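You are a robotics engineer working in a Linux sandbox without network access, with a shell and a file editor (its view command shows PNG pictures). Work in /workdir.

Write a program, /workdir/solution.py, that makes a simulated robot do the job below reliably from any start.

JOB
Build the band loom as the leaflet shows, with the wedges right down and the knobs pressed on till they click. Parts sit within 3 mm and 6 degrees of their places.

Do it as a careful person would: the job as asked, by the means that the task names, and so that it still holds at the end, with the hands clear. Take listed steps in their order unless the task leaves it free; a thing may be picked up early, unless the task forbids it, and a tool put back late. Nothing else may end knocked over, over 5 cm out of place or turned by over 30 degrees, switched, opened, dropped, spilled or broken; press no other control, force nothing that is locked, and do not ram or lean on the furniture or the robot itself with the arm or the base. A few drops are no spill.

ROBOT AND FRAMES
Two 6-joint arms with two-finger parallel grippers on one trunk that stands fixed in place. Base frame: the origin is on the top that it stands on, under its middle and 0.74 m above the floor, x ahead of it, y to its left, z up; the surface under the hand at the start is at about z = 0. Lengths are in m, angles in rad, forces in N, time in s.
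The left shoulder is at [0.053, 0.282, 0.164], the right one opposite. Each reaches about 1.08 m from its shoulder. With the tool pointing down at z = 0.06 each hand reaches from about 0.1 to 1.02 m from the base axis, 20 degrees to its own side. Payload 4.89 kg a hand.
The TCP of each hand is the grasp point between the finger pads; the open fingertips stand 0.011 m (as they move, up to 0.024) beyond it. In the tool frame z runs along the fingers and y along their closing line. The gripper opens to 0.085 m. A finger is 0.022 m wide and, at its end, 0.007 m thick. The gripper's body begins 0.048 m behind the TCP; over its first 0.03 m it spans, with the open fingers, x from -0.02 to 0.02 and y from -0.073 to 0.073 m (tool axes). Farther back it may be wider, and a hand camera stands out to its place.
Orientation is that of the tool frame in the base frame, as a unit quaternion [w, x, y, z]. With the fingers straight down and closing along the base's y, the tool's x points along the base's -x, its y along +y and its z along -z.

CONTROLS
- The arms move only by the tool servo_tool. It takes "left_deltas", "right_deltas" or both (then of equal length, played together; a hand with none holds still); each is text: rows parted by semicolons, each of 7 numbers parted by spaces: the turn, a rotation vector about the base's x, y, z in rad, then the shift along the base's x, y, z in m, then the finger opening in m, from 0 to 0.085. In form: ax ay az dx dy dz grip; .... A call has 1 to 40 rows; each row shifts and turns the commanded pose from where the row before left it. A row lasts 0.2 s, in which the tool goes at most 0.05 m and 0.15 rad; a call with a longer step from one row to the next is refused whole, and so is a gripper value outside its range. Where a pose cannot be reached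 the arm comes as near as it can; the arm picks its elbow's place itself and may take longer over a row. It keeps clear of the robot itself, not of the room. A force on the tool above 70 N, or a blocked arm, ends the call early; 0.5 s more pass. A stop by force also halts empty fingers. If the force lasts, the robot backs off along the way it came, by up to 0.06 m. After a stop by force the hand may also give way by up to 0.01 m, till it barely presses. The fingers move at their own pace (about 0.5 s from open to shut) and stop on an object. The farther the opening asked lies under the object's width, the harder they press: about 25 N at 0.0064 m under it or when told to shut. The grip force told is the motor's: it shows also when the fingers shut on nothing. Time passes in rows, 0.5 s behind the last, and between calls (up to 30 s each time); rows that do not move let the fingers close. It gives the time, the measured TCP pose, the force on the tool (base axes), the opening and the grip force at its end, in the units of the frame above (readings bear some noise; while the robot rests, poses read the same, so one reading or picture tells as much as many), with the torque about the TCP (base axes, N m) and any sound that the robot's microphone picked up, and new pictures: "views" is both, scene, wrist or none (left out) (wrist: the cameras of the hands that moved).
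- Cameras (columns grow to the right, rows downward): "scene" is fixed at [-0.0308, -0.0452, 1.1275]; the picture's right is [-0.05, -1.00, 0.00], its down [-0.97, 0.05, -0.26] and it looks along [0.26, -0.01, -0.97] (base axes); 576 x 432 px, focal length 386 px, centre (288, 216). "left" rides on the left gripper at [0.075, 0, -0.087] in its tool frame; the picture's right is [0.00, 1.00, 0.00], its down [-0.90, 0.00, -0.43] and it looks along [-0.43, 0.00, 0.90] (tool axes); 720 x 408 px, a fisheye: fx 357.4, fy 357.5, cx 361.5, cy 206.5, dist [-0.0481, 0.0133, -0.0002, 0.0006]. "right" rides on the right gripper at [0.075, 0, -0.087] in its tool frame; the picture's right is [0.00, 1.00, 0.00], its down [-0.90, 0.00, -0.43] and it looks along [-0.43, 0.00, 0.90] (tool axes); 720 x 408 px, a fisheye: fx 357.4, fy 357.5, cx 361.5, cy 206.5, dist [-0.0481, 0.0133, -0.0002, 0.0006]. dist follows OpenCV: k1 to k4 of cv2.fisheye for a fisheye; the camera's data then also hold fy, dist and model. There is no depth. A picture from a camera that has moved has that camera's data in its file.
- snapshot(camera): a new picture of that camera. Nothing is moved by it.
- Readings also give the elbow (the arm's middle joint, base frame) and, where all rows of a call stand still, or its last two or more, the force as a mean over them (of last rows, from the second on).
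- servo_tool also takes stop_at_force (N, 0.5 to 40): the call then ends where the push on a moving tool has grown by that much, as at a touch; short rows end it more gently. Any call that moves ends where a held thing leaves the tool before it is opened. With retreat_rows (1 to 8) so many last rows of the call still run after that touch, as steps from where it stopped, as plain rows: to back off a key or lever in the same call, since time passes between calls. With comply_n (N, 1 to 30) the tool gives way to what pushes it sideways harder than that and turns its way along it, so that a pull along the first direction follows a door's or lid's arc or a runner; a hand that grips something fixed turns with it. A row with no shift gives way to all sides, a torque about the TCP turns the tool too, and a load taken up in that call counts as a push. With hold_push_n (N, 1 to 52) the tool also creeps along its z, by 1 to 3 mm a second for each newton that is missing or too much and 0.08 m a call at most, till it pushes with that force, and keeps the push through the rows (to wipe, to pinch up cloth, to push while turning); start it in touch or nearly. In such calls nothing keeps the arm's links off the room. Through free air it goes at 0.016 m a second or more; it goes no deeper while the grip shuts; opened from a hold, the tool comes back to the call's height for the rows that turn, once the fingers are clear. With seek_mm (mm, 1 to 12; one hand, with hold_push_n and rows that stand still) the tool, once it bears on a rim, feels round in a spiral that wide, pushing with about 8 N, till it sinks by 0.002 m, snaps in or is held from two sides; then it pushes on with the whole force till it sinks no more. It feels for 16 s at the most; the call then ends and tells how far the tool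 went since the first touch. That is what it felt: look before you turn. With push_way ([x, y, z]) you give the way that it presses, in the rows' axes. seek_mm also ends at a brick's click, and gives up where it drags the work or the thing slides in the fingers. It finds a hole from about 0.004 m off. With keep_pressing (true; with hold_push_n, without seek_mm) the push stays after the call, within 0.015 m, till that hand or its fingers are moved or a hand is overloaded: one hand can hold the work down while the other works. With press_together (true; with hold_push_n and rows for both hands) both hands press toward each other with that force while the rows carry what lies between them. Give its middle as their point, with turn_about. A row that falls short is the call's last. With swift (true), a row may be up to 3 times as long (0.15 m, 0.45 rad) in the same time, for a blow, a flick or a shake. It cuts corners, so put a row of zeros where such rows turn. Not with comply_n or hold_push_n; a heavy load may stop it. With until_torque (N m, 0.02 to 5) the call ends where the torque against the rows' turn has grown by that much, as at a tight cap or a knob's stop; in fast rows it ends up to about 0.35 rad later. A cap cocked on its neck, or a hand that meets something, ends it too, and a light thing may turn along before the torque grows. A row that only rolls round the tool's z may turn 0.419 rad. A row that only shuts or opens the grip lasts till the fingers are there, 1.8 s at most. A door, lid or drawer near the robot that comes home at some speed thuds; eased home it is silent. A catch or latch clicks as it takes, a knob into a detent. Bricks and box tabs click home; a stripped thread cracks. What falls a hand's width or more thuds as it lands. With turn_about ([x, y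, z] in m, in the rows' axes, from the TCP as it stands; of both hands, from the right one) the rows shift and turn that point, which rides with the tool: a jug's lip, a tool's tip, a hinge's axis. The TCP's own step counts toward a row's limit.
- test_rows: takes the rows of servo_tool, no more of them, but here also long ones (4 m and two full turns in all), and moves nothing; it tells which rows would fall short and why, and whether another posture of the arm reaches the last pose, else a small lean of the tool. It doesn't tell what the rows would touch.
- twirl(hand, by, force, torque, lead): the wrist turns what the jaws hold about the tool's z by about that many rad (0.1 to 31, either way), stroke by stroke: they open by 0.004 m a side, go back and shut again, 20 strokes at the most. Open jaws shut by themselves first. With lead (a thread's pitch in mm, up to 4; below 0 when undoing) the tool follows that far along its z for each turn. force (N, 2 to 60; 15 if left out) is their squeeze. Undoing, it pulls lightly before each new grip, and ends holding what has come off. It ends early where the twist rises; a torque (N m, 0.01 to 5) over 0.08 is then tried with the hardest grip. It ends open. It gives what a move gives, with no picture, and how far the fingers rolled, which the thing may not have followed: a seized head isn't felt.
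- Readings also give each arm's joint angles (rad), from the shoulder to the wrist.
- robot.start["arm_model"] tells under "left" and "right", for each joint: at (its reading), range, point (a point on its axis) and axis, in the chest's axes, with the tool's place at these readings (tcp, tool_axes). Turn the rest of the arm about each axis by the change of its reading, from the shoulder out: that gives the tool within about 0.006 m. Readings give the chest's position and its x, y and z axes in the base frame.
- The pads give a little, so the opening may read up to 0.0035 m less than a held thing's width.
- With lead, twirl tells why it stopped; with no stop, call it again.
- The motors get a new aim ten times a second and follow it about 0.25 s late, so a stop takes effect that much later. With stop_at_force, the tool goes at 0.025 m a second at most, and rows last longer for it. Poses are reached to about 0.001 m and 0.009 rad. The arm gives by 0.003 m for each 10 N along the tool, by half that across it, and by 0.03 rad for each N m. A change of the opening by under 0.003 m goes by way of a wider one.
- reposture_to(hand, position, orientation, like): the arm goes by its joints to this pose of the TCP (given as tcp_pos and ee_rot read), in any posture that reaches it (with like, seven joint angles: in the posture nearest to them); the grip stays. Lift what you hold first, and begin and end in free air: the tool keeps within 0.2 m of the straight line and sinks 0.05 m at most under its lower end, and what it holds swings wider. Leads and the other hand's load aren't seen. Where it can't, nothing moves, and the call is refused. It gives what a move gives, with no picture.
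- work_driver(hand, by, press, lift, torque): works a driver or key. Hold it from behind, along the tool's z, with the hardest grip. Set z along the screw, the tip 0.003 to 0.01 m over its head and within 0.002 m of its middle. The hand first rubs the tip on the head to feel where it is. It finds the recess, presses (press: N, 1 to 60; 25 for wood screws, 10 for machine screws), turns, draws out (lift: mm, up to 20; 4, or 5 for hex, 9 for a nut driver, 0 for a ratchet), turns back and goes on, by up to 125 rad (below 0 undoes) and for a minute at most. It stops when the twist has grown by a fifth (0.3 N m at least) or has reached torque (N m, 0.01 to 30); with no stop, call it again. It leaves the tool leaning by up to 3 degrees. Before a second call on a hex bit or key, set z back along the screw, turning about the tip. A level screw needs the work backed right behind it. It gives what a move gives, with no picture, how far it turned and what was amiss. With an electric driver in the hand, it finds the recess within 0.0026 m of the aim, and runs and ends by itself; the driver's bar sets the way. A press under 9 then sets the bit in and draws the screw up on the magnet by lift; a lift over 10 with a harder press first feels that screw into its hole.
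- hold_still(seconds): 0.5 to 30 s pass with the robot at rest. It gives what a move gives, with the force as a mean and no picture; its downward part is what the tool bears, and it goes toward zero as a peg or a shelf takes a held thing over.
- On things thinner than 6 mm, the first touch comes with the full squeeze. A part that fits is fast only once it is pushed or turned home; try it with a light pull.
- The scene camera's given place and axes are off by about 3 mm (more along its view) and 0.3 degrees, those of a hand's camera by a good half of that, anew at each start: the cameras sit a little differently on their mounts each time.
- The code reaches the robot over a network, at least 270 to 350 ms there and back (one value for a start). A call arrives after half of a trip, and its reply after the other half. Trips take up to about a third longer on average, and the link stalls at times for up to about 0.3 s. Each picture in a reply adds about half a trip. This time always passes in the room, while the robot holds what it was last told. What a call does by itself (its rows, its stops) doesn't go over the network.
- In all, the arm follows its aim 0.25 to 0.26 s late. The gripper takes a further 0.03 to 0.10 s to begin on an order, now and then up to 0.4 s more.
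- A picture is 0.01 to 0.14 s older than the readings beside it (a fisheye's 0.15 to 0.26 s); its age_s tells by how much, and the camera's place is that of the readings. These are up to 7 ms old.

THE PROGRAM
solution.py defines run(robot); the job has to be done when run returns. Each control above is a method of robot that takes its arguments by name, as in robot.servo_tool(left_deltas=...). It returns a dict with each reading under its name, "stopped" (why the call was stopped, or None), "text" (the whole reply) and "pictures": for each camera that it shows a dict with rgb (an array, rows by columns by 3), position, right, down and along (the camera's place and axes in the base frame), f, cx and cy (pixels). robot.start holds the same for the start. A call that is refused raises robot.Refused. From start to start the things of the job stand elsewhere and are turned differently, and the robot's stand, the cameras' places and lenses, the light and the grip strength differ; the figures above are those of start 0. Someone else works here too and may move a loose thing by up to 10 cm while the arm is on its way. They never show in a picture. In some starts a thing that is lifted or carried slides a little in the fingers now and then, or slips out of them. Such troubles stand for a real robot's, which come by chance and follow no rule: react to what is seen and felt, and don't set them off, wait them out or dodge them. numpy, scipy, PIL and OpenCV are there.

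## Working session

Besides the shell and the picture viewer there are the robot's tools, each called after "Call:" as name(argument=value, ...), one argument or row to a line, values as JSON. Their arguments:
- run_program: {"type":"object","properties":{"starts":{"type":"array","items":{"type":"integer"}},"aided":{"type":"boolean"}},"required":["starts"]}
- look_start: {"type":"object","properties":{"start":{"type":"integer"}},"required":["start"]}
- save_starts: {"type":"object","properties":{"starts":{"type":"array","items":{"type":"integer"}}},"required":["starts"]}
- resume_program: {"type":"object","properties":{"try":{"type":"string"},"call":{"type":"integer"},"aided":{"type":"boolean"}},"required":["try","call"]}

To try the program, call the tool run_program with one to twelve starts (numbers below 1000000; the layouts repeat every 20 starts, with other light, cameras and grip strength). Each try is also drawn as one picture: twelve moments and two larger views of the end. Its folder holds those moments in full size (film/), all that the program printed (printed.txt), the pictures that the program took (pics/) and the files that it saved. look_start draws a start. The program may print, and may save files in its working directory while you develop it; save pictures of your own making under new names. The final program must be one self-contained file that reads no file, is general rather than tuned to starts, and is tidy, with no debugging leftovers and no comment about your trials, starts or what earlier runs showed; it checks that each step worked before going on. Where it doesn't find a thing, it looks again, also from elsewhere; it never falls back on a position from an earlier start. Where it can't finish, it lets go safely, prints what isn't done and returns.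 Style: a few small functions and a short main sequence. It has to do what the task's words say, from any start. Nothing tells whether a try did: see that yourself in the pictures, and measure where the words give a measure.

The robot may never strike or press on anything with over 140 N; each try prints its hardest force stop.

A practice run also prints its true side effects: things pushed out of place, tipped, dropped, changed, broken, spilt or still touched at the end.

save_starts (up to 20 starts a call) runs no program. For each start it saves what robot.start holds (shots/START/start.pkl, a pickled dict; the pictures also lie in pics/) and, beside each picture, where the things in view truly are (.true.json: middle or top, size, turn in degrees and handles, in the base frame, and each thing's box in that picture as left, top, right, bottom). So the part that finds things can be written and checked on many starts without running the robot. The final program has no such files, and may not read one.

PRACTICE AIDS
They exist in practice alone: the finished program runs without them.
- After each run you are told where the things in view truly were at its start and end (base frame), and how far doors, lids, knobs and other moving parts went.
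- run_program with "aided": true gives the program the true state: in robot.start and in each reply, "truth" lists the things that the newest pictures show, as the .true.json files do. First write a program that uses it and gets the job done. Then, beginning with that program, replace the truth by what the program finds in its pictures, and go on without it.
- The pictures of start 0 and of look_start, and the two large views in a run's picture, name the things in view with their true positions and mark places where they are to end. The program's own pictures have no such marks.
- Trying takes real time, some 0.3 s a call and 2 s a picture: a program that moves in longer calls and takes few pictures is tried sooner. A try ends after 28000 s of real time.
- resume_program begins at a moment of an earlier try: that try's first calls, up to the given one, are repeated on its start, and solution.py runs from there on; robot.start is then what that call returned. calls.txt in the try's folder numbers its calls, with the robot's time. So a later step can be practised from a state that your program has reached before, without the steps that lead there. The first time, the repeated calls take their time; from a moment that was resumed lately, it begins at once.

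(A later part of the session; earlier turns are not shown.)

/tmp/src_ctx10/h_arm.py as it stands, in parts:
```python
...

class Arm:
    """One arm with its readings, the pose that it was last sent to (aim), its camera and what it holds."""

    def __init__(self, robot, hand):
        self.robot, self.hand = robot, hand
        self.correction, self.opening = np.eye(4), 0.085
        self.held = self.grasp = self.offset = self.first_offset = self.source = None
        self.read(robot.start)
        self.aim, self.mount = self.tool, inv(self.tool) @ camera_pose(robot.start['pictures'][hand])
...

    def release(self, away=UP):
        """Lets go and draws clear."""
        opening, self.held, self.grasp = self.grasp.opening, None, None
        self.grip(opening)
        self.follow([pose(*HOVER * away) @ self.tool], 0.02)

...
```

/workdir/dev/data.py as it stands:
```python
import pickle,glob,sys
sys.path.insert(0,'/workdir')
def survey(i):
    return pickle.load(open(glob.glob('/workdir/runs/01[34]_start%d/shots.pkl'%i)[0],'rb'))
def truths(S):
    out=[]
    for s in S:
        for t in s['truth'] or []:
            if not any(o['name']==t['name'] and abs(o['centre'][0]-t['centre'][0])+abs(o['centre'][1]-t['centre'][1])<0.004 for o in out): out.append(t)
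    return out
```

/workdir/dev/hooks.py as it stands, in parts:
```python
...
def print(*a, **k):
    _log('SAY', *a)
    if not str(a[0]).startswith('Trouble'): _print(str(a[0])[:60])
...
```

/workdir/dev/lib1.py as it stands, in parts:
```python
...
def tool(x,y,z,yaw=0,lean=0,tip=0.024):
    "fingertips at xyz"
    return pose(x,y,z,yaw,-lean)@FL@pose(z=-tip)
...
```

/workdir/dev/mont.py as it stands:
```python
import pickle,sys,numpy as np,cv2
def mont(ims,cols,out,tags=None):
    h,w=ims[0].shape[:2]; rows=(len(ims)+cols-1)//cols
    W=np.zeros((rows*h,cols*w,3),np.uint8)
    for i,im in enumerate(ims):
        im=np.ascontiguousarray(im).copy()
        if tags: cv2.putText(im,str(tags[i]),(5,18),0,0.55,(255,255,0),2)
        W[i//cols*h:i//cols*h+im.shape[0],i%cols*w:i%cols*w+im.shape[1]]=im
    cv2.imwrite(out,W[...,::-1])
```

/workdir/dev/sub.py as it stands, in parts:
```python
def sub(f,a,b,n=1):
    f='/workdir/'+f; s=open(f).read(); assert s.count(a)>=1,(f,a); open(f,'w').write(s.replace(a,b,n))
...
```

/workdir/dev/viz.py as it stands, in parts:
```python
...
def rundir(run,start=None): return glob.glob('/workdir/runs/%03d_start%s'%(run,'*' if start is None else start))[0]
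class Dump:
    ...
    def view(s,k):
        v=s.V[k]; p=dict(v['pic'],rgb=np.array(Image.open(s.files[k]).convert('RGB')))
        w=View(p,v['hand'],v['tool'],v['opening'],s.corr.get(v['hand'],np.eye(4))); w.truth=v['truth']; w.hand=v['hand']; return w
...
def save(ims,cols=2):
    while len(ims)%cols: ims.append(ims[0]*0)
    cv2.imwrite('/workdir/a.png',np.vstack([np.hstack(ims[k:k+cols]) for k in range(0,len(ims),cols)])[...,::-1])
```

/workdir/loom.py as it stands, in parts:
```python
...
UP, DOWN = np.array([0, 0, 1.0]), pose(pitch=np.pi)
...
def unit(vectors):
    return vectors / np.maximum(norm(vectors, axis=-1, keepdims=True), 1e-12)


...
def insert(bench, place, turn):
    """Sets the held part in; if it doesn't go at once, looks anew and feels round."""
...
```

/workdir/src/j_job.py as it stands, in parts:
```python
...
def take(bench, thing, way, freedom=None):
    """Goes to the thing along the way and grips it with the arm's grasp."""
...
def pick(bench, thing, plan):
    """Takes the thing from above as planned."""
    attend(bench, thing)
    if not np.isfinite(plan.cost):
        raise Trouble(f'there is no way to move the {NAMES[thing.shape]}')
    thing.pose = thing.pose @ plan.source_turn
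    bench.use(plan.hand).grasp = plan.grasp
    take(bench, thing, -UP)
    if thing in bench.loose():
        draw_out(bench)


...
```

View /workdir/a.png

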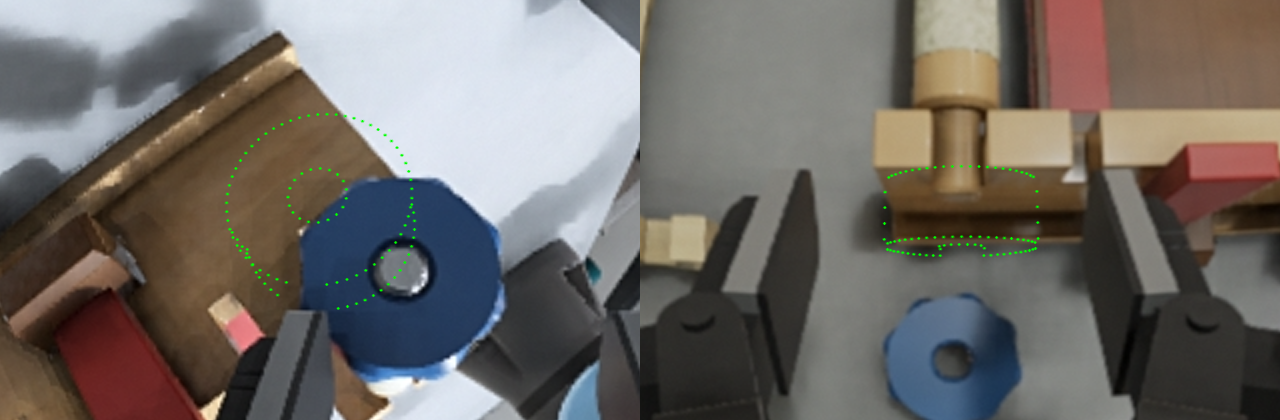

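```bash
cd /workdir; sed -n '/^\[18[6-9]\]/,/^\[21[5-9]\]/p' runs/030_start141/log.txt | cut -c1-130 | head -24; python - <<'E'
import sys; sys.path.insert(0,'/workdir/dev')
from viz import *
D=Dump(rundir(30,141)); f=D.F[64]; print(f['views'])
ims=[]
for k in range(f['views'][0]-2,f['views'][0]+2):
    v=D.V[k]; print(k,v['call'],v['tool'][:3,3].round(3),v['tool'][:3,2].round(2),np.round(v['pic']['position'],3),v['pic'].get('age_s'),D.files[k][-16:]); ims.append(D.view(k).picture['rgb'])
save(ims,2)
E
```

```text
[187]       ! stopped in row 16 (right hand): the force on the tool change []
[187]     push 32 left 3.4 f -0.5 0.6 0.5
[188]     grip 53 -> 53.0
[189] PICK knob right at 440 -151 8 lean 44 cost 11.3 t=544 cpu=154
[191]     fit#57 take knob v52 q0.55 n98 d -0.0 0.5 -1.8 / -0.0 -0.0 0.0 err 1 1 0
[193]     push 40 left 0.0 f 0.1 0.3 1.2
[194]     grip 0 -> 40.0
[196]   insert 93 -92 52
[197]     fit#58 hand knob v53 q0.54 n91 d 0.2 -0.0 1.7 / -0.0 -1.9 -0.0 err 1 0 1
[197]     fit#59 loom_f loom v53 q0.47 n51 d -0.5 -0.1 0.0 / 0.0 0.0 -0.0 err 0 1 0
[197]     fit#60 notch side v53 q0.00 n0 d 0.0 0.0 0.0 / 0.0 0.0 0.0 err -0 1 -0
[197]     fit#61 notch side v53 q0.47 n46 d 0.0 -0.0 0.0 / 0.0 0.0 0.0 err 1 2 -0
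[198]     bring -3.3 -0.9 5.0 -0.2 0.3 -0.4
[199]     push 9 left 0.0 f -0.2 -0.6 -0.6
[200]     fit#62 catche loom v54 q0.46 n70 d 4.0 -0.2 0.0 / 0.0 0.0 0.6 err -0 2 0
[200]     catches True
[201]       ! stopped in row 6 (right hand): the force on the tool changed ['heard: snap']
[201]     push 12 left -0.0 f 0.7 1.1 2.2
[202]     grip 51 -> 50.7
[204]     fit#63 mount loom v55 q0.48 n395 d 0.2 -1.1 0.0 / 0.0 0.0 -1.6 err 1 2 0
[204]     fit#64 sits knob v55 q0.10 n95 d -0.9 2.7 0.2 / 0.0 0.0 0.0 err 7 1 -21
[204] SAY Trouble: the knob does not sit in its place.
[212]     fit#65 locate loom v59,56,58,57 q0.52 n3036 d 0.1 -0.3 0.0 / 0.0 0.0 0.0 err 1 1 0
[212]   search knob q0.61 n358 at 185 -61 52 err 1 2 -0
[55]
53 197 [ 0.193 -0.11   0.056] [-0.45  0.72 -0.54] [ 0.197 -0.224  0.064] 0.176 cs/233_right.png
54 200 [ 0.191 -0.091  0.058] [-0.45  0.7  -0.56] [ 0.197 -0.204  0.067] 0.174 cs/236_right.png
55 204 [ 0.191 -0.081  0.106] [-0.46  0.69 -0.56] [ 0.198 -0.194  0.117] 0.168 cs/241_right.png
56 206 [ 0.174 -0.028  0.167] [-0.02  0.07 -1.  ] [0.156 0.039 0.261] 0.17 cs/243_right.png
```

View /workdir/a.png

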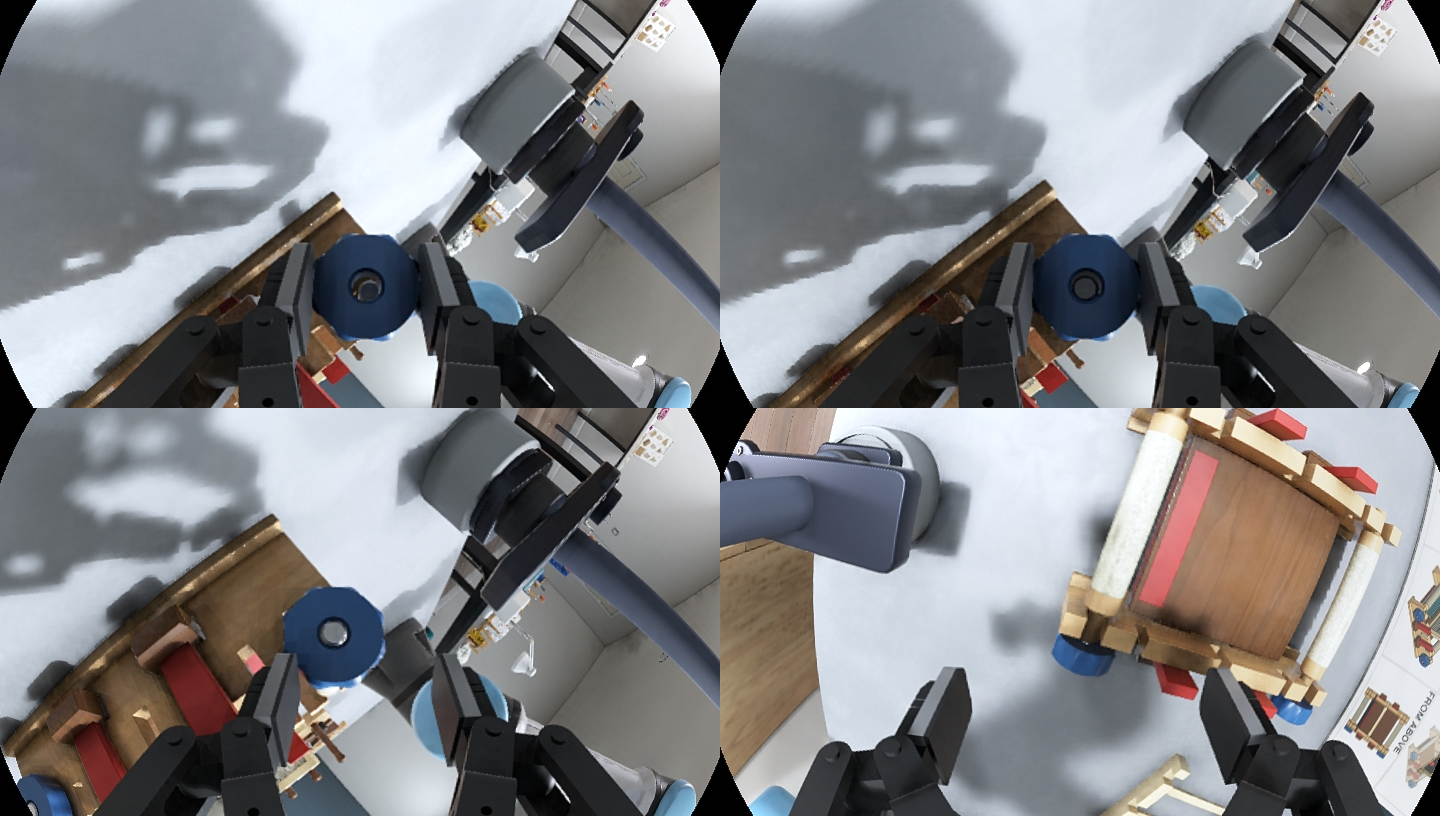

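```bash
cd /workdir; cat > /tmp/e4.py <<'E'
import sys; sys.path.insert(0,'/workdir/dev')
from sub import *
J='src/j_job.py'; A='src/h_arm.py'
sub(A,'''class Arm:''','''def way_out(tool):
    """The direction nearest to up in which the open fingers slide off what is between them."""
    return unit(UP - tool[2, 1] * tool[:3, 1])


class Arm:''')
sub(A,'''    def release(self, away=UP):
        """Lets go and draws clear."""
''','''    def release(self, away=None):
        """Lets go and draws clear."""
        away = way_out(self.tool) if away is None else away
''')
sub(J,"    take(bench, thing, -UP)\n","    take(bench, thing, -way_out(thing.pose @ plan.grasp.tool))\n")
E
python /tmp/e4.py; bash dev/mk.sh; cat src/f_reach.py | sed -n 1,200p
```

```text
# ---------------------------------------------------------------- where a hand can go

HANDS, OTHER = {'left': 1, 'right': -1}, {'left': 'right', 'right': 'left'}
HOVER = 0.05  # how far over a grasp the hand comes and leaves
CELL, CORNER, CELLS = 2 * MM, np.array([-0.2, -1.1]), (550, 1000)  # the grid of height maps
FLOOR = np.dstack([*np.indices(CELLS) * CELL + CORNER[:, None, None], np.zeros(CELLS)]).astype(np.float32)
MARGINS, HEADROOM = np.array([[0, 4, 8, 16], [-5, 4, 8, 16]]) * MM
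HAND_BALLS = np.array([[0, 0, -160], [60, 0, -100], [0, 40, -60], [0, -40, -60], [0, 20, 0], [0, -20, 0]]) * MM
BALL = np.array([[0, 0, -50], [40, 0, -30], [-40, 0, -30], [0, 40, -30], [0, -40, -30]]) * MM
HOUSING = np.array([(out, 82 * np.sin(turn), -82 * np.cos(turn)) for out in (100, 140, 180)
                    for turn in np.linspace(-0.8, 0.8, 5)]) * MM  # the underside of the shoulder, from its middle


def parked(hand):
    """Where a hand waits; its arm then stands out to the side little more than its foot does."""
    return pose(0.42, 0.34 * HANDS[hand], 0.35) @ DOWN


def links_of(hand, tools):
    """For tool poses: points along the arm (3 foot, 5 upper arm, 5 forearm, 2 wrist, 6 hand), the yaw that
    the tool has within the wrist's range, and the joints' slack (below 0 out of reach, from 1 on at ease)."""
    wrist = tools[:, :3, 3] - 0.242 * tools[:, :3, 2]
    foot = np.array([0.06, 0.42 * HANDS[hand], 0.164]) + 0 * wrist
    x, y, _ = (wrist - foot).T
    turn = np.arctan2(y, x) + HANDS[hand] * np.arcsin(0.134 / np.maximum(np.hypot(x, y), 0.134))
    ahead = np.c_[np.cos(turn), np.sin(turn), 0 * turn]
    inward = HANDS[hand] * np.cross(ahead, UP)
    axis = unit(np.cross(tools[:, :3, 2], np.cross(UP, ahead)))
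    hinge = wrist - 0.1 * axis - 0.134 * inward
    span = norm(hinge - foot, axis=1)
    rise = np.arctan2((hinge - foot) @ UP, ((hinge - foot) * ahead).sum(1))
    rise += np.arccos(np.clip((0.425 ** 2 + span ** 2 - 0.392 ** 2) / (2 * 0.425 * span), -1, 1))
    elbow = foot + 0.425 * (np.cos(rise)[:, None] * ahead + np.sin(rise)[:, None] * UP)
    roll = np.arccos(np.clip(-(tools[:, :3, 0] * axis).sum(1), -1, 1))
    slack = np.min([np.hypot(x, y) - 0.16, span - 0.18, 0.79 - span, (2.95 - roll) / 5], 0) / 0.08
    points = [*np.linspace(foot - 0.14 * UP, foot, 3), *np.linspace(foot, elbow, 5) + 0.138 * inward,
              *np.linspace(elbow, hinge, 5), wrist - 0.1 * axis, wrist, *apply(tools, HAND_BALLS).swapaxes(0, 1)]
    return np.stack(points, 1), turn + wrapped(np.arctan2(-tools[:, 1, 0], -tools[:, 0, 0]) - turn), slack


def gap(points, others):
    """The least distance between two sets of points, for each row of them."""
    squares = (points ** 2).sum(-1)[..., None] - 2 * points @ others.swapaxes(-1, -2)
    return np.sqrt(np.abs(squares + (others ** 2).sum(-1)[..., None, :]).min((-1, -2)))


def ease(hand, tools, terrain):
    """The slack of the joints and of the arm's distance to itself, the parked arm, the pole, wall and terrain."""
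    points, _, slack = links_of(hand, tools)
    inward = unit(points[:, 3] - points[:, 2])
    housing = points[:, 2:3] + HOUSING @ np.stack([inward, np.cross(UP, inward), UP + 0 * inward], 1)
    housing[..., 2] += housing[..., 0] < 0.13  # nothing tall stands between the feet
    distances = [gap(points[:, 14:], points[:, :7]) - 0.125,
                 gap(points[:, 6:], links_of(OTHER[hand], parked(OTHER[hand])[None])[0]) - 0.14,
                 norm(points[..., :2], axis=-1).min(1) - 0.08,
                 2 * (points[:, 3:, 1].min(1) - terrain.wall - 0.065),
                 -terrain.lifts(points[:, 11:15, None] + BALL)[..., -1].max(1),
                 -5 * terrain.lifts(housing)[:, 1]]
    return np.minimum(slack, np.min(distances, 0) / 0.05)


def cells_of(points):
    return np.clip(((points[..., :2] - CORNER) / CELL).astype(np.int32), 0, np.int32(CELLS) - 1)


def heights_of(solids):
    heights = np.zeros(CELLS, np.float32)
    corners = [apply(T, lattice(*box, 1)) for shape, T in solids for box in shape.boxes]
    for points in sorted(corners, key=lambda points: points[:, 2].max()):
        cv2.fillConvexPoly(heights, cv2.convexHull(cells_of(points)[:, ::-1].copy()), points[:, 2].max())
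    return heights


def grown(heights, margin):
    size = 2 * round(margin / CELL) + 1
    return cv2.dilate(heights, cv2.getStructuringElement(cv2.MORPH_ELLIPSE, (size, size)))


def bare_table(views):
    """For each cell, whether any view shows the bare table there."""
    return np.any([sample(view.colours[TABLE] & view.open_pixels, view.project(FLOOR)) > 100 for view in views], 0)


def light_steps(views, axis):
    """For each cell, how much lighter the floor looks just beyond it along the axis than just before it."""
    total, count = np.zeros((2, *CELLS), np.float32)
    for view in views:
        pixels = view.project(FLOOR)
        shown, light = view.shows(pixels), sample(view.image, pixels)
        both = np.roll(shown, -3, axis) & np.roll(shown, 3, axis)
        steps = np.roll(light, -3, axis) - np.roll(light, 3, axis)
        total += np.clip(np.median([steps[..., 0], steps[..., 2], 0 * total], 0), -0.15, 0.15) * both  # in red and blue
        count += both
    return total / np.maximum(count, min(len(views), 2))


def find_wall(views):
    """The y of the wall on the right: the step from the table to its light paint, all along what is in view."""
    x, y = FLOOR[:, 0, 0], FLOOR[0, :, 1]
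    steps = -light_steps(views, 1)[(x > 0.2) & (x < 0.68)] * (y < -0.49)
    steps = steps.sum(0) / np.maximum(np.count_nonzero(steps, 0), 80)
    return y[steps >= 0.9 * steps.max()].max() + 5 * MM


def leaflet_heights(views, wall):
    """A height map of the two leaflets, which slope up from the longest steps from table to paper, and of the
    wall that they stand before."""
    rise = light_steps(views, 0) * (FLOOR[..., 1] > wall) * (FLOOR[..., 1] < 0.89)
    edge = lattice((0, -0.21, 0), (0, 0.21, 0), 10 * MM)
    starts = lattice((0.42, -0.5, 0, -0.3, 0, 0), (0.6, 0.9, 0, 0.3, 0, 0), [5 * MM, 0.05, 1, 0.025, 1, 1])
    heights = np.zeros(CELLS, np.float32)

    def score(numbers):
        points = apply(poses(numbers), edge)
        return rise[tuple(cells_of(points).T)].sum(0) / np.maximum((points[..., 1] < 0.89).sum(1), len(edge) / 2)

    for wall_height in 0.6, 0:
        best = pose(*climb(score, starts[np.argsort(-score(starts))[:5]], np.array([3 * MM, 0.03, 0, 0.015, 0, 0]))[0])
        behind, aside, _ = np.moveaxis(apply(inv(best), FLOOR), -1, 0)
        heights[:] = np.maximum(heights, np.minimum((behind + 5 * MM) * 1.45, 0.27) * (np.abs(aside) < 0.25))
        heights += wall_height * (FLOOR[..., 0] > best[0, 3] + 0.2)
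        starts = starts[np.abs(starts[:, 1] - best[1, 3]) > 0.4]
    return heights


class Terrain:
    """Height maps of the ground and the solids on it, grown by each of the margins; the wall's y; and the
    tool poses at which a grasp has failed."""

    def __init__(self, ground, solids, wall=-np.inf, failures=()):
        self.wall, self.failures = wall, np.reshape(failures, (-1, 4, 4))
        heights = np.maximum(ground, heights_of(solids))
        layers = np.dstack([grown(heights, margin) for margin in MARGINS]).reshape(-1, len(MARGINS))
        self.layers = np.maximum(layers + (layers > 0) * HEADROOM, 0).astype(np.float32)

    def lifts(self, points):
        """For each set of points, how far it must rise to clear the terrain by each margin."""
        cells = cells_of(points)
        return (self.layers.take(cells[..., 0] * CELLS[1] + cells[..., 1], 0) - points[..., 2:]).max(-2)


def strain(hand, tools, opening, terrain):
    """What it costs to have the hand at each pose: lean, reach, nearness to things, failures; inf where it can't."""
    costs = np.full(len(tools), np.inf)
    lean, tilt = np.arccos(np.clip(-tools[:, 2, 2], -1, 1)), np.abs(tools[:, 2, 1])
    some = np.flatnonzero((lean < 62 * DEG) & (tilt < 0.75))
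    slack = np.minimum(ease(hand, tools[some], terrain), ease(hand, raised(tools[some], HOVER), terrain))
    some, slack = some[slack > 0], slack[slack > 0]
    near = terrain.lifts(apply(tools[some], hand_hull(opening))) > 0
    across = np.maximum(-HANDS[hand] * tools[some, 1, 3], 0)
    failed = (norm((tools[some, None] - terrain.failures) * [0.1, 0.1, 0.1, 1], axis=(2, 3)) < 0.03).sum(1)
    total = 2 * lean[some] + 5 * tilt[some] + 2 * np.maximum(1 - slack, 0) + 3 * across + near @ [0, 3, 1, 0.5]
    costs[some] = np.where(near[:, 0], np.inf, total + 4 * failed ** 2)
    return costs


def route(hand, start, goal, hull, terrain, load):
    """Tool poses from the start to the goal: up, along a bent line just over the terrain, and down.
    With a load (its shape) it goes round things rather than over them, and with a side closely so."""
    keep_low, margin = load is not None, -2 if load is SIDE else -1
    ends = np.array([start, goal])
    first, last = np.c_[ends[:, :3, 3], links_of(hand, ends)[1],
                        Rotation.from_matrix((ends @ DOWN)[:, :3, :3]).as_euler('ZYX')[:, 1:]]

    def paths(bends, count, window=3):
        share = np.linspace(0, 1, count)[:, None]
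        numbers = first + share * (last - first) + np.zeros((len(bends), 1, 1))
        numbers[..., :4] += np.sin(np.pi * share * [1, 2]) @ bends.reshape(-1, 2, 4)
        tools = poses(numbers) @ DOWN
        points = apply(tools, hull)
        lift = np.maximum(terrain.lifts(points)[..., margin], 8 * MM - points[..., 2].min(-1))
        height = tools[..., 2, 3] + maximum_filter1d(np.maximum(lift, 0), window)
        tools[..., 2, 3] = np.minimum(np.maximum.accumulate(height, 1),
                                      np.maximum.accumulate(height[:, ::-1], 1)[:, ::-1])
        slack = np.minimum(ease(hand, tools.reshape(-1, 4, 4), terrain).reshape(height.shape),
                           (norm(points[..., :2], axis=-1).min(-1) - 0.035) / 0.02)
        return tools, slack, norm(np.diff(numbers, axis=1) * [1, 1, 1, 0.1, 0, 0], axis=-1).sum(1)

    def score(bends):
        tools, slack, length = paths(bends, 24)
        return 20 * np.minimum(slack - 0.15, 0).mean(1) - length - (30 if keep_low else 1) * tools[..., 2, 3].mean(1)

    bend = np.zeros((1, 8))
    if keep_low or paths(bend, 40)[1].min() < 0:
        spread = np.array([0.05, 0.05, 0.01, 0.3, 0.02, 0.02, 0, 0.2])
        starts = RANDOM.normal(size=(120, 8)) * spread * np.linspace(0, 2, 120)[:, None]
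        bend = climb(score, starts[np.argsort(-score(starts))[:3]], spread / 2, rounds=6, tries=16)[:1]
    stride = 3 if keep_low else 5
    tools, slack, _ = paths(bend, stride * int(paths(bend, 24)[2][0] / (stride * 0.007) + 1) + 1, 2 * stride + 1)
    if slack.min() < min(0, *slack[0, [0, -1]]) - 0.3:
        raise OutOfReach(f'no way was found for the {hand} arm')
    return [*tools[0, ::stride], goal]
```

Call:
run_program(
  starts=[145,160,169,162,157,163,168,174,153],
  aided=true,
)

```text
start 145: the program ran to its end; ended at 981 s after 307 calls; force stops 0; side effects: none; picture: runs/031_start145/film.png
truly, at the start (base frame, m): loom base middle [0.183, -0.042, 0.016], turned 7.0 degrees; loom side middle [0.246, 0.103, 0.033], turned 89.0 degrees; loom side middle [0.394, -0.17, 0.033], turned -86.0 degrees; loom wedge middle [0.23, 0.21, 0.045], turned -68.0 degrees; loom wedge middle [0.276, 0.229, 0.045], turned -68.0 degrees; loom wedge middle [0.323, 0.247, 0.045], turned -68.0 degrees; loom wedge middle [0.369, 0.265, 0.045], turned -68.0 degrees; heddle middle [0.274, 0.303, 0.05], turned 22.0 degrees; loom beam middle [0.288, -0.246, 0.02], turned -86.0 degrees; loom beam middle [0.291, -0.301, 0.02], turned -86.0 degrees; stick shuttle middle [0.477, -0.364, 0.014], turned 29.0 degrees; beam knob middle [0.428, 0.076, 0.008], turned -74.0 degrees; beam knob middle [0.464, -0.098, 0.008], turned -106.0 degrees; loom leaflet middle [0.613, 0.096, 0.133], turned -91.0 degrees; yarn peg middle [0.43, 0.43, 0.058], turned -90.0 degrees; yarn peg middle [0.37, 0.43, 0.058], turned -90.0 degrees
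truly, at the end (base frame, m): loom base middle [0.273, -0.047, 0.016], turned 14.0 degrees; loom side middle [0.202, -0.065, 0.033], turned 15.0 degrees; loom side middle [0.343, -0.029, 0.033], turned -165.0 degrees; loom wedge middle [0.199, -0.1, 0.049], turned 13.0 degrees; loom wedge middle [0.182, -0.034, 0.049], turned 15.0 degrees; loom wedge middle [0.362, -0.059, 0.049], turned -165.0 degrees; loom wedge middle [0.346, 0.007, 0.049], turned 13.0 degrees; heddle middle [0.273, -0.047, 0.082], turned 14.0 degrees; loom beam middle [0.302, -0.134, 0.052], turned 104.0 degrees; loom beam middle [0.257, 0.044, 0.052], turned 104.0 degrees; stick shuttle middle [0.287, -0.107, 0.061], turned 15.0 degrees; beam knob middle [0.34, 0.064, 0.052], turned -76.0 degrees; beam knob middle [0.385, -0.113, 0.052], turned -76.0 degrees; yarn peg middle [0.43, 0.43, 0.058], turned -90.0 degrees; yarn peg middle [0.37, 0.43, 0.058], turned -90.0 degrees; yarn peg middle [0.31, 0.43, 0.058], turned -90.0 degrees
The loom is built.

start 160: the program ran to its end; ended at 953 s after 307 calls; force stops 0; side effects: none; picture: runs/031_start160/film.png
truly, at the start (base frame, m): loom base middle [0.29, -0.06, 0.016], turned -102.0 degrees; loom side middle [0.296, 0.104, 0.033], turned -99.0 degrees; loom side middle [0.335, -0.229, 0.033], turned -88.0 degrees; loom wedge middle [0.159, 0.182, 0.045], turned -83.0 degrees; loom wedge middle [0.208, 0.188, 0.045], turned -83.0 degrees; loom wedge middle [0.258, 0.194, 0.045], turned -83.0 degrees; loom wedge middle [0.308, 0.2, 0.045], turned -83.0 degrees; heddle middle [0.225, 0.26, 0.05], turned 7.0 degrees; loom beam middle [0.318, -0.287, 0.02], turned -89.0 degrees; loom beam middle [0.319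, -0.342, 0.02], turned -89.0 degrees; stick shuttle middle [0.269, -0.504, 0.014], turned 4.0 degrees; beam knob middle [0.441, 0.007, 0.008], turned -9.0 degrees; beam knob middle [0.463, -0.137, 0.008], turned -81.0 degrees; loom leaflet middle [0.599, -0.07, 0.133], turned -90.0 degrees; yarn peg middle [0.43, 0.38, 0.058], turned -90.0 degrees; yarn peg middle [0.37, 0.38, 0.058], turned -90.0 degrees
truly, at the end (base frame, m): loom base middle [0.247, -0.019, 0.016], turned -99.0 degrees; loom side middle [0.259, 0.053, 0.033], turned -100.0 degrees; loom side middle [0.236, -0.091, 0.033], turned -99.0 degrees; loom wedge middle [0.268, -0.107, 0.049], turned -99.0 degrees; loom wedge middle [0.201, -0.097, 0.049], turned -98.0 degrees; loom wedge middle [0.227, 0.07, 0.049], turned -100.0 degrees; loom wedge middle [0.294, 0.059, 0.049], turned -99.0 degrees; heddle middle [0.248, -0.018, 0.082], turned 81.0 degrees; loom beam middle [0.337, -0.042, 0.052], turned -9.0 degrees; loom beam middle [0.155, -0.012, 0.052], turned -9.0 degrees; stick shuttle middle [0.186, -0.01, 0.061], turned 81.0 degrees; beam knob middle [0.143, -0.096, 0.052], turned 171.0 degrees; beam knob middle [0.325, -0.126, 0.052], turned 171.0 degrees; yarn peg middle [0.43, 0.38, 0.058], turned -90.0 degrees; yarn peg middle [0.37, 0.38, 0.058], turned -90.0 degrees; yarn peg middle [0.31, 0.38, 0.058], turned -90.0 degrees
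The loom is built.

start 169: the program ran to its end; ended at 1709 s after 529 calls; force stops 0; side effects: none; picture: runs/031_start169/film.png
truly, at the start (base frame, m): loom base middle [0.249, -0.072, 0.016], turned 66.0 degrees; loom side middle [0.332, 0.091, 0.033], turned -88.0 degrees; loom side middle [0.325, -0.225, 0.033], turned -90.0 degrees; loom wedge middle [0.157, 0.145, 0.045], turned -80.0 degrees; loom wedge middle [0.206, 0.154, 0.045], turned -80.0 degrees; loom wedge middle [0.256, 0.162, 0.045], turned -80.0 degrees; loom wedge middle [0.305, 0.171, 0.045], turned -80.0 degrees; heddle middle [0.219, 0.227, 0.05], turned 10.0 degrees; loom beam middle [0.303, -0.277, 0.02], turned -92.0 degrees; loom beam middle [0.301, -0.332, 0.02], turned -92.0 degrees; stick shuttle middle [0.404, -0.474, 0.014], turned -152.0 degrees; beam knob middle [0.396, -0.056, 0.008], turned -98.0 degrees; beam knob middle [0.401, -0.148, 0.008], turned -94.0 degrees; loom leaflet middle [0.579, 0.018, 0.133], turned -87.0 degrees; yarn peg middle [0.43, 0.38, 0.058], turned -90.0 degrees; yarn peg middle [0.37, 0.38, 0.058], turned -90.0 degrees
truly, at the end (base frame, m): loom base middle [0.25, -0.073, 0.016], turned 89.0 degrees; loom side middle [0.251, 0.0, 0.033], turned -91.0 degrees; loom side middle [0.249, -0.146, 0.033], turned -91.0 degrees; loom wedge middle [0.215, -0.157, 0.049], turned -91.0 degrees; loom wedge middle [0.282, -0.157, 0.049], turned 89.0 degrees; loom wedge middle [0.217, 0.012, 0.049], turned -91.0 degrees; loom wedge middle [0.285, 0.011, 0.049], turned -91.0 degrees; heddle middle [0.25, -0.073, 0.082], turned 89.0 degrees; loom beam middle [0.342, -0.065, 0.052], turned 179.0 degrees; loom beam middle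 [0.158, -0.065, 0.052], turned 179.0 degrees; stick shuttle middle [0.312, -0.073, 0.061], turned -91.0 degrees; beam knob middle [0.343, 0.02, 0.052], turned 179.0 degrees; beam knob middle [0.159, 0.02, 0.052], turned 179.0 degrees; yarn peg middle [0.43, 0.38, 0.058], turned -90.0 degrees; yarn peg middle [0.37, 0.38, 0.058], turned -90.0 degrees; yarn peg middle [0.31, 0.38, 0.058], turned -90.0 degrees
The loom is built.

start 162: the program ran to its end; ended at 1015 s after 322 calls; force stops 0; side effects: none; picture: runs/031_start162/film.png
truly, at the start (base frame, m): loom base middle [0.241, -0.026, 0.016], turned -172.0 degrees; loom side middle [0.252, 0.135, 0.033], turned -87.0 degrees; loom side middle [0.225, -0.163, 0.033], turned -97.0 degrees; loom wedge middle [0.223, 0.242, 0.045], turned -105.0 degrees; loom wedge middle [0.271, 0.23, 0.045], turned -105.0 degrees; loom wedge middle [0.32, 0.217, 0.045], turned -105.0 degrees; loom wedge middle [0.368, 0.204, 0.045], turned -105.0 degrees; heddle middle [0.313, 0.291, 0.05], turned -15.0 degrees; loom beam middle [0.346, -0.245, 0.02], turned -90.0 degrees; loom beam middle [0.346, -0.3, 0.02], turned -90.0 degrees; stick shuttle middle [0.339, -0.45, 0.014], turned 19.0 degrees; beam knob middle [0.433, 0.076, 0.008], turned -81.0 degrees; beam knob middle [0.425, -0.127, 0.008], turned 177.0 degrees; yarn peg middle [0.43, 0.43, 0.058], turned -90.0 degrees; yarn peg middle [0.37, 0.43, 0.058], turned -90.0 degrees; loom leaflet middle [0.604, -0.045, 0.133], turned -86.0 degrees
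truly, at the end (base frame, m): loom base middle [0.316, -0.032, 0.016], turned -175.0 degrees; loom side middle [0.389, -0.024, 0.033], turned -175.0 degrees; loom side middle [0.244, -0.039, 0.033], turned -174.0 degrees; loom wedge middle [0.403, -0.058, 0.049], turned -175.0 degrees; loom wedge middle [0.235, -0.073, 0.049], turned -175.0 degrees; loom wedge middle [0.229, -0.006, 0.049], turned -174.0 degrees; loom wedge middle [0.397, 0.01, 0.049], turned -175.0 degrees; heddle middle [0.316, -0.031, 0.082], turned 6.0 degrees; loom beam middle [0.317, -0.124, 0.052], turned -84.0 degrees; loom beam middle [0.3, 0.059, 0.052], turned -84.0 degrees; stick shuttle middle [0.311, 0.031, 0.061], turned 6.0 degrees; beam knob middle [0.216, 0.05, 0.052], turned -84.0 degrees; beam knob middle [0.232, -0.132, 0.052], turned 96.0 degrees; yarn peg middle [0.43, 0.43, 0.058], turned -90.0 degrees; yarn peg middle [0.37, 0.43, 0.058], turned -90.0 degrees; yarn peg middle [0.31, 0.43, 0.058], turned -90.0 degrees
The loom is built.

start 157: the program ran to its end; ended at 905 s after 301 calls; force stops 0; side effects: none; picture: runs/031_start157/film.png
truly, at the start (base frame, m): loom base middle [0.291, 0.102, 0.016], turned -90.0 degrees; loom side middle [0.173, 0.182, 0.033], turned 4.0 degrees; loom side middle [0.248, -0.06, 0.033], turned 84.0 degrees; loom wedge middle [0.293, 0.363, 0.045], turned -109.0 degrees; loom wedge middle [0.34, 0.347, 0.045], turned -109.0 degrees; loom wedge middle [0.388, 0.331, 0.045], turned -109.0 degrees; loom wedge middle [0.435, 0.315, 0.045], turned -109.0 degrees; heddle middle [0.386, 0.405, 0.05], turned -19.0 degrees; loom beam middle [0.208, -0.157, 0.02], turned -85.0 degrees; loom beam middle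 [0.212, -0.212, 0.02], turned -85.0 degrees; stick shuttle middle [0.343, -0.377, 0.014], turned -26.0 degrees; beam knob middle [0.423, 0.17, 0.008], turned -152.0 degrees; beam knob middle [0.404, -0.009, 0.008], turned -115.0 degrees; loom leaflet middle [0.597, 0.022, 0.133], turned -93.0 degrees; yarn peg middle [0.43, 0.53, 0.058], turned -90.0 degrees; yarn peg middle [0.37, 0.53, 0.058], turned -90.0 degrees
truly, at the end (base frame, m): loom base middle [0.301, 0.103, 0.016], turned -90.0 degrees; loom side middle [0.301, 0.177, 0.033], turned 89.0 degrees; loom side middle [0.301, 0.03, 0.033], turned 90.0 degrees; loom wedge middle [0.266, 0.019, 0.049], turned -90.0 degrees; loom wedge middle [0.335, 0.019, 0.049], turned -90.0 degrees; loom wedge middle [0.334, 0.188, 0.049], turned -90.0 degrees; loom wedge middle [0.268, 0.188, 0.049], turned -91.0 degrees; heddle middle [0.301, 0.105, 0.082], turned -90.0 degrees; loom beam middle [0.21, 0.097, 0.052], turned 0.0 degrees; loom beam middle [0.394, 0.095, 0.052], turned 0.0 degrees; stick shuttle middle [0.24, 0.102, 0.061], turned -90.0 degrees; beam knob middle [0.393, 0.01, 0.052], turned 0.0 degrees; beam knob middle [0.21, 0.012, 0.052], turned -180.0 degrees; wedge holder middle [0.377, 0.375, 0.014], turned -109.0 degrees; yarn peg middle [0.43, 0.53, 0.058], turned -90.0 degrees; yarn peg middle [0.37, 0.53, 0.058], turned -90.0 degrees
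The loom is built.

start 163: the program ran to its end; ended at 838 s after 277 calls; force stops 0; side effects: none; picture: runs/031_start163/film.png
truly, at the start (base frame, m): loom base middle [0.193, 0.031, 0.016], turned 112.0 degrees; loom side middle [0.325, 0.185, 0.033], turned -90.0 degrees; loom side middle [0.315, -0.138, 0.033], turned -87.0 degrees; loom wedge middle [0.223, 0.233, 0.045], turned -90.0 degrees; loom wedge middle [0.273, 0.233, 0.045], turned -90.0 degrees; loom wedge middle [0.323, 0.234, 0.045], turned -90.0 degrees; loom wedge middle [0.373, 0.234, 0.045], turned -90.0 degrees; heddle middle [0.297, 0.303, 0.05], turned 0.0 degrees; loom beam middle [0.317, -0.223, 0.02], turned -70.0 degrees; loom beam middle [0.335, -0.275, 0.02], turned -70.0 degrees; stick shuttle middle [0.361, -0.322, 0.023], turned 20.0 degrees; beam knob middle [0.365, 0.082, 0.008], turned -108.0 degrees; beam knob middle [0.343, 0.001, 0.008], turned 99.0 degrees; loom leaflet middle [0.602, 0.064, 0.133], turned -90.0 degrees; yarn peg middle [0.43, 0.48, 0.058], turned -90.0 degrees; yarn peg middle [0.37, 0.48, 0.058], turned -90.0 degrees
truly, at the end (base frame, m): loom base middle [0.231, 0.0, 0.016], turned 105.0 degrees; loom side middle [0.212, 0.071, 0.033], turned -76.0 degrees; loom side middle [0.25, -0.07, 0.033], turned -74.0 degrees; loom wedge middle [0.22, -0.09, 0.049], turned -74.0 degrees; loom wedge middle [0.286, -0.072, 0.049], turned -75.0 degrees; loom wedge middle [0.242, 0.091, 0.049], turned -75.0 degrees; loom wedge middle [0.177, 0.073, 0.049], turned -75.0 degrees; heddle middle [0.231, 0.001, 0.082], turned -75.0 degrees; loom beam middle [0.318, 0.032, 0.052], turned -165.0 degrees; loom beam middle [0.14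, -0.017, 0.052], turned -165.0 degrees; stick shuttle middle [0.29, 0.018, 0.061], turned 105.0 degrees; beam knob middle [0.118, 0.065, 0.052], turned 15.0 degrees; beam knob middle [0.296, 0.114, 0.052], turned 15.0 degrees; yarn peg middle [0.43, 0.48, 0.058], turned -90.0 degrees; yarn peg middle [0.37, 0.48, 0.058], turned -90.0 degrees; yarn peg middle [0.31, 0.48, 0.058], turned -90.0 degrees
The loom is built.

start 168: the program ran to its end; ended at 855 s after 290 calls; force stops 0; side effects: none; picture: runs/031_start168/film.png
truly, at the start (base frame, m): loom base middle [0.295, -0.258, 0.016], turned -89.0 degrees; loom side middle [0.119, -0.23, 0.033], turned 37.0 degrees; loom side middle [0.294, -0.418, 0.033], turned 94.0 degrees; loom wedge middle [0.234, -0.01, 0.045], turned -87.0 degrees; loom wedge middle [0.284, -0.007, 0.045], turned -87.0 degrees; loom wedge middle [0.334, -0.004, 0.045], turned -87.0 degrees; loom wedge middle [0.383, -0.001, 0.045], turned -87.0 degrees; heddle middle [0.305, 0.064, 0.05], turned 3.0 degrees; loom beam middle [0.309, -0.48, 0.02], turned -94.0 degrees; loom beam middle [0.305, -0.535, 0.02], turned -94.0 degrees; stick shuttle middle [0.454, -0.661, 0.014], turned 173.0 degrees; beam knob middle [0.436, -0.134, 0.008], turned -168.0 degrees; beam knob middle [0.421, -0.248, 0.008], turned -70.0 degrees; loom leaflet middle [0.596, -0.229, 0.133], turned -92.0 degrees; yarn peg middle [0.43, 0.18, 0.058], turned -90.0 degrees; wedge holder middle [0.306, 0.032, 0.014], turned -87.0 degrees
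truly, at the end (base frame, m): loom base middle [0.324, -0.226, 0.016], turned -65.0 degrees; loom side middle [0.293, -0.16, 0.033], turned -65.0 degrees; loom side middle [0.355, -0.292, 0.033], turned 115.0 degrees; loom wedge middle [0.257, -0.164, 0.049], turned -66.0 degrees; loom wedge middle [0.319, -0.136, 0.049], turned -65.0 degrees; loom wedge middle [0.329, -0.317, 0.049], turned -65.0 degrees; loom wedge middle [0.39, -0.289, 0.049], turned -65.0 degrees; heddle middle [0.324, -0.226, 0.082], turned -65.0 degrees; loom beam middle [0.411, -0.194, 0.052], turned 25.0 degrees; loom beam middle [0.244, -0.271, 0.052], turned 25.0 degrees; stick shuttle middle [0.267, -0.251, 0.061], turned 115.0 degrees; beam knob middle [0.28, -0.348, 0.052], turned -155.0 degrees; beam knob middle [0.447, -0.271, 0.052], turned 25.0 degrees; axle post middle [0.43, 0.24, 0.059], turned -90.0 degrees; yarn peg middle [0.43, 0.18, 0.058], turned -90.0 degrees; yarn peg middle [0.37, 0.18, 0.058], turned -90.0 degrees
The loom is built.

start 174: the program ran to its end; ended at 996 s after 341 calls; force stops 0; side effects: none; picture: runs/031_start174/film.png
truly, at the start (base frame, m): loom base middle [0.27, -0.357, 0.016], turned -166.0 degrees; loom side middle [0.27, -0.201, 0.033], turned -96.0 degrees; loom side middle [0.419, -0.583, 0.033], turned 8.0 degrees; loom wedge middle [0.152, -0.117, 0.045], turned -88.0 degrees; loom wedge middle [0.202, -0.115, 0.045], turned -88.0 degrees; loom wedge middle [0.251, -0.113, 0.045], turned -88.0 degrees; loom wedge middle [0.301, -0.111, 0.045], turned -88.0 degrees; heddle middle [0.224, -0.044, 0.05], turned 2.0 degrees; loom beam middle [0.207, -0.58, 0.02], turned -87.0 degrees; loom beam middle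 [0.21, -0.635, 0.02], turned -87.0 degrees; stick shuttle middle [0.259, -0.786, 0.014], turned 26.0 degrees; beam knob middle [0.43, -0.336, 0.008], turned -72.0 degrees; beam knob middle [0.444, -0.411, 0.008], turned 50.0 degrees; yarn peg middle [0.43, 0.08, 0.058], turned -90.0 degrees; yarn peg middle [0.37, 0.08, 0.058], turned -90.0 degrees; beam holder middle [0.218, -0.632, 0.013], turned -87.0 degrees
truly, at the end (base frame, m): loom base middle [0.347, -0.277, 0.016], turned 88.0 degrees; loom side middle [0.349, -0.204, 0.033], turned -92.0 degrees; loom side middle [0.344, -0.35, 0.033], turned 89.0 degrees; loom wedge middle [0.378, -0.362, 0.049], turned -91.0 degrees; loom wedge middle [0.31, -0.36, 0.049], turned -91.0 degrees; loom wedge middle [0.384, -0.194, 0.049], turned -92.0 degrees; loom wedge middle [0.316, -0.191, 0.049], turned -92.0 degrees; heddle middle [0.346, -0.275, 0.082], turned 88.0 degrees; loom beam middle [0.255, -0.266, 0.052], turned 178.0 degrees; loom beam middle [0.439, -0.271, 0.052], turned 178.0 degrees; stick shuttle middle [0.409, -0.278, 0.061], turned 88.0 degrees; beam knob middle [0.441, -0.186, 0.052], turned 178.0 degrees; beam knob middle [0.257, -0.181, 0.052], turned 178.0 degrees; loom leaflet middle [0.6, -0.395, 0.133], turned -91.0 degrees; swift leaflet middle [0.609, 0.4, 0.133], turned -90.0 degrees; studded swift foot middle [0.32, 0.4, 0.017], turned -45.0 degrees
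The loom is built.

start 153: the program ran to its end; ended at 896 s after 303 calls; force stops 0; side effects: none; picture: runs/031_start153/film.png
truly, at the start (base frame, m): loom base middle [0.199, -0.102, 0.016], turned -10.0 degrees; loom side middle [0.137, 0.157, 0.033], turned -179.0 degrees; loom side middle [0.325, -0.225, 0.033], turned -90.0 degrees; loom wedge middle [0.29, 0.192, 0.045], turned -85.0 degrees; loom wedge middle [0.34, 0.196, 0.045], turned -85.0 degrees; loom wedge middle [0.39, 0.201, 0.045], turned -85.0 degrees; loom wedge middle [0.439, 0.206, 0.045], turned -85.0 degrees; heddle middle [0.358, 0.268, 0.05], turned 5.0 degrees; loom beam middle [0.284, -0.288, 0.02], turned -88.0 degrees; loom beam middle [0.286, -0.343, 0.02], turned -88.0 degrees; stick shuttle middle [0.221, -0.494, 0.014], turned 21.0 degrees; beam knob middle [0.44, 0.064, 0.008], turned -6.0 degrees; beam knob middle [0.404, -0.11, 0.008], turned -115.0 degrees; loom leaflet middle [0.598, -0.065, 0.133], turned -87.0 degrees; beam holder middle [0.294, -0.34, 0.013], turned -88.0 degrees; wedge holder middle [0.361, 0.236, 0.014], turned -85.0 degrees
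truly, at the end (base frame, m): loom base middle [0.275, -0.033, 0.016], turned -23.0 degrees; loom side middle [0.208, -0.004, 0.033], turned 157.0 degrees; loom side middle [0.342, -0.061, 0.033], turned -23.0 degrees; loom wedge middle [0.211, 0.032, 0.049], turned -23.0 degrees; loom wedge middle [0.366, -0.035, 0.049], turned -23.0 degrees; loom wedge middle [0.184, -0.03, 0.049], turned -23.0 degrees; loom wedge middle [0.339, -0.097, 0.049], turned -23.0 degrees; heddle middle [0.275, -0.033, 0.082], turned -23.0 degrees; loom beam middle [0.246, -0.12, 0.052], turned 67.0 degrees; loom beam middle [0.319, 0.049, 0.052], turned 67.0 degrees; stick shuttle middle [0.251, -0.09, 0.061], turned -23.0 degrees; beam knob middle [0.397, 0.016, 0.052], turned 67.0 degrees; beam knob middle [0.325, -0.153, 0.052], turned -113.0 degrees; yarn peg middle [0.43, 0.38, 0.058], turned -90.0 degrees; yarn peg middle [0.37, 0.38, 0.058], turned -90.0 degrees; yarn peg middle [0.31, 0.38, 0.058], turned -90.0 degrees
The loom is built.
```

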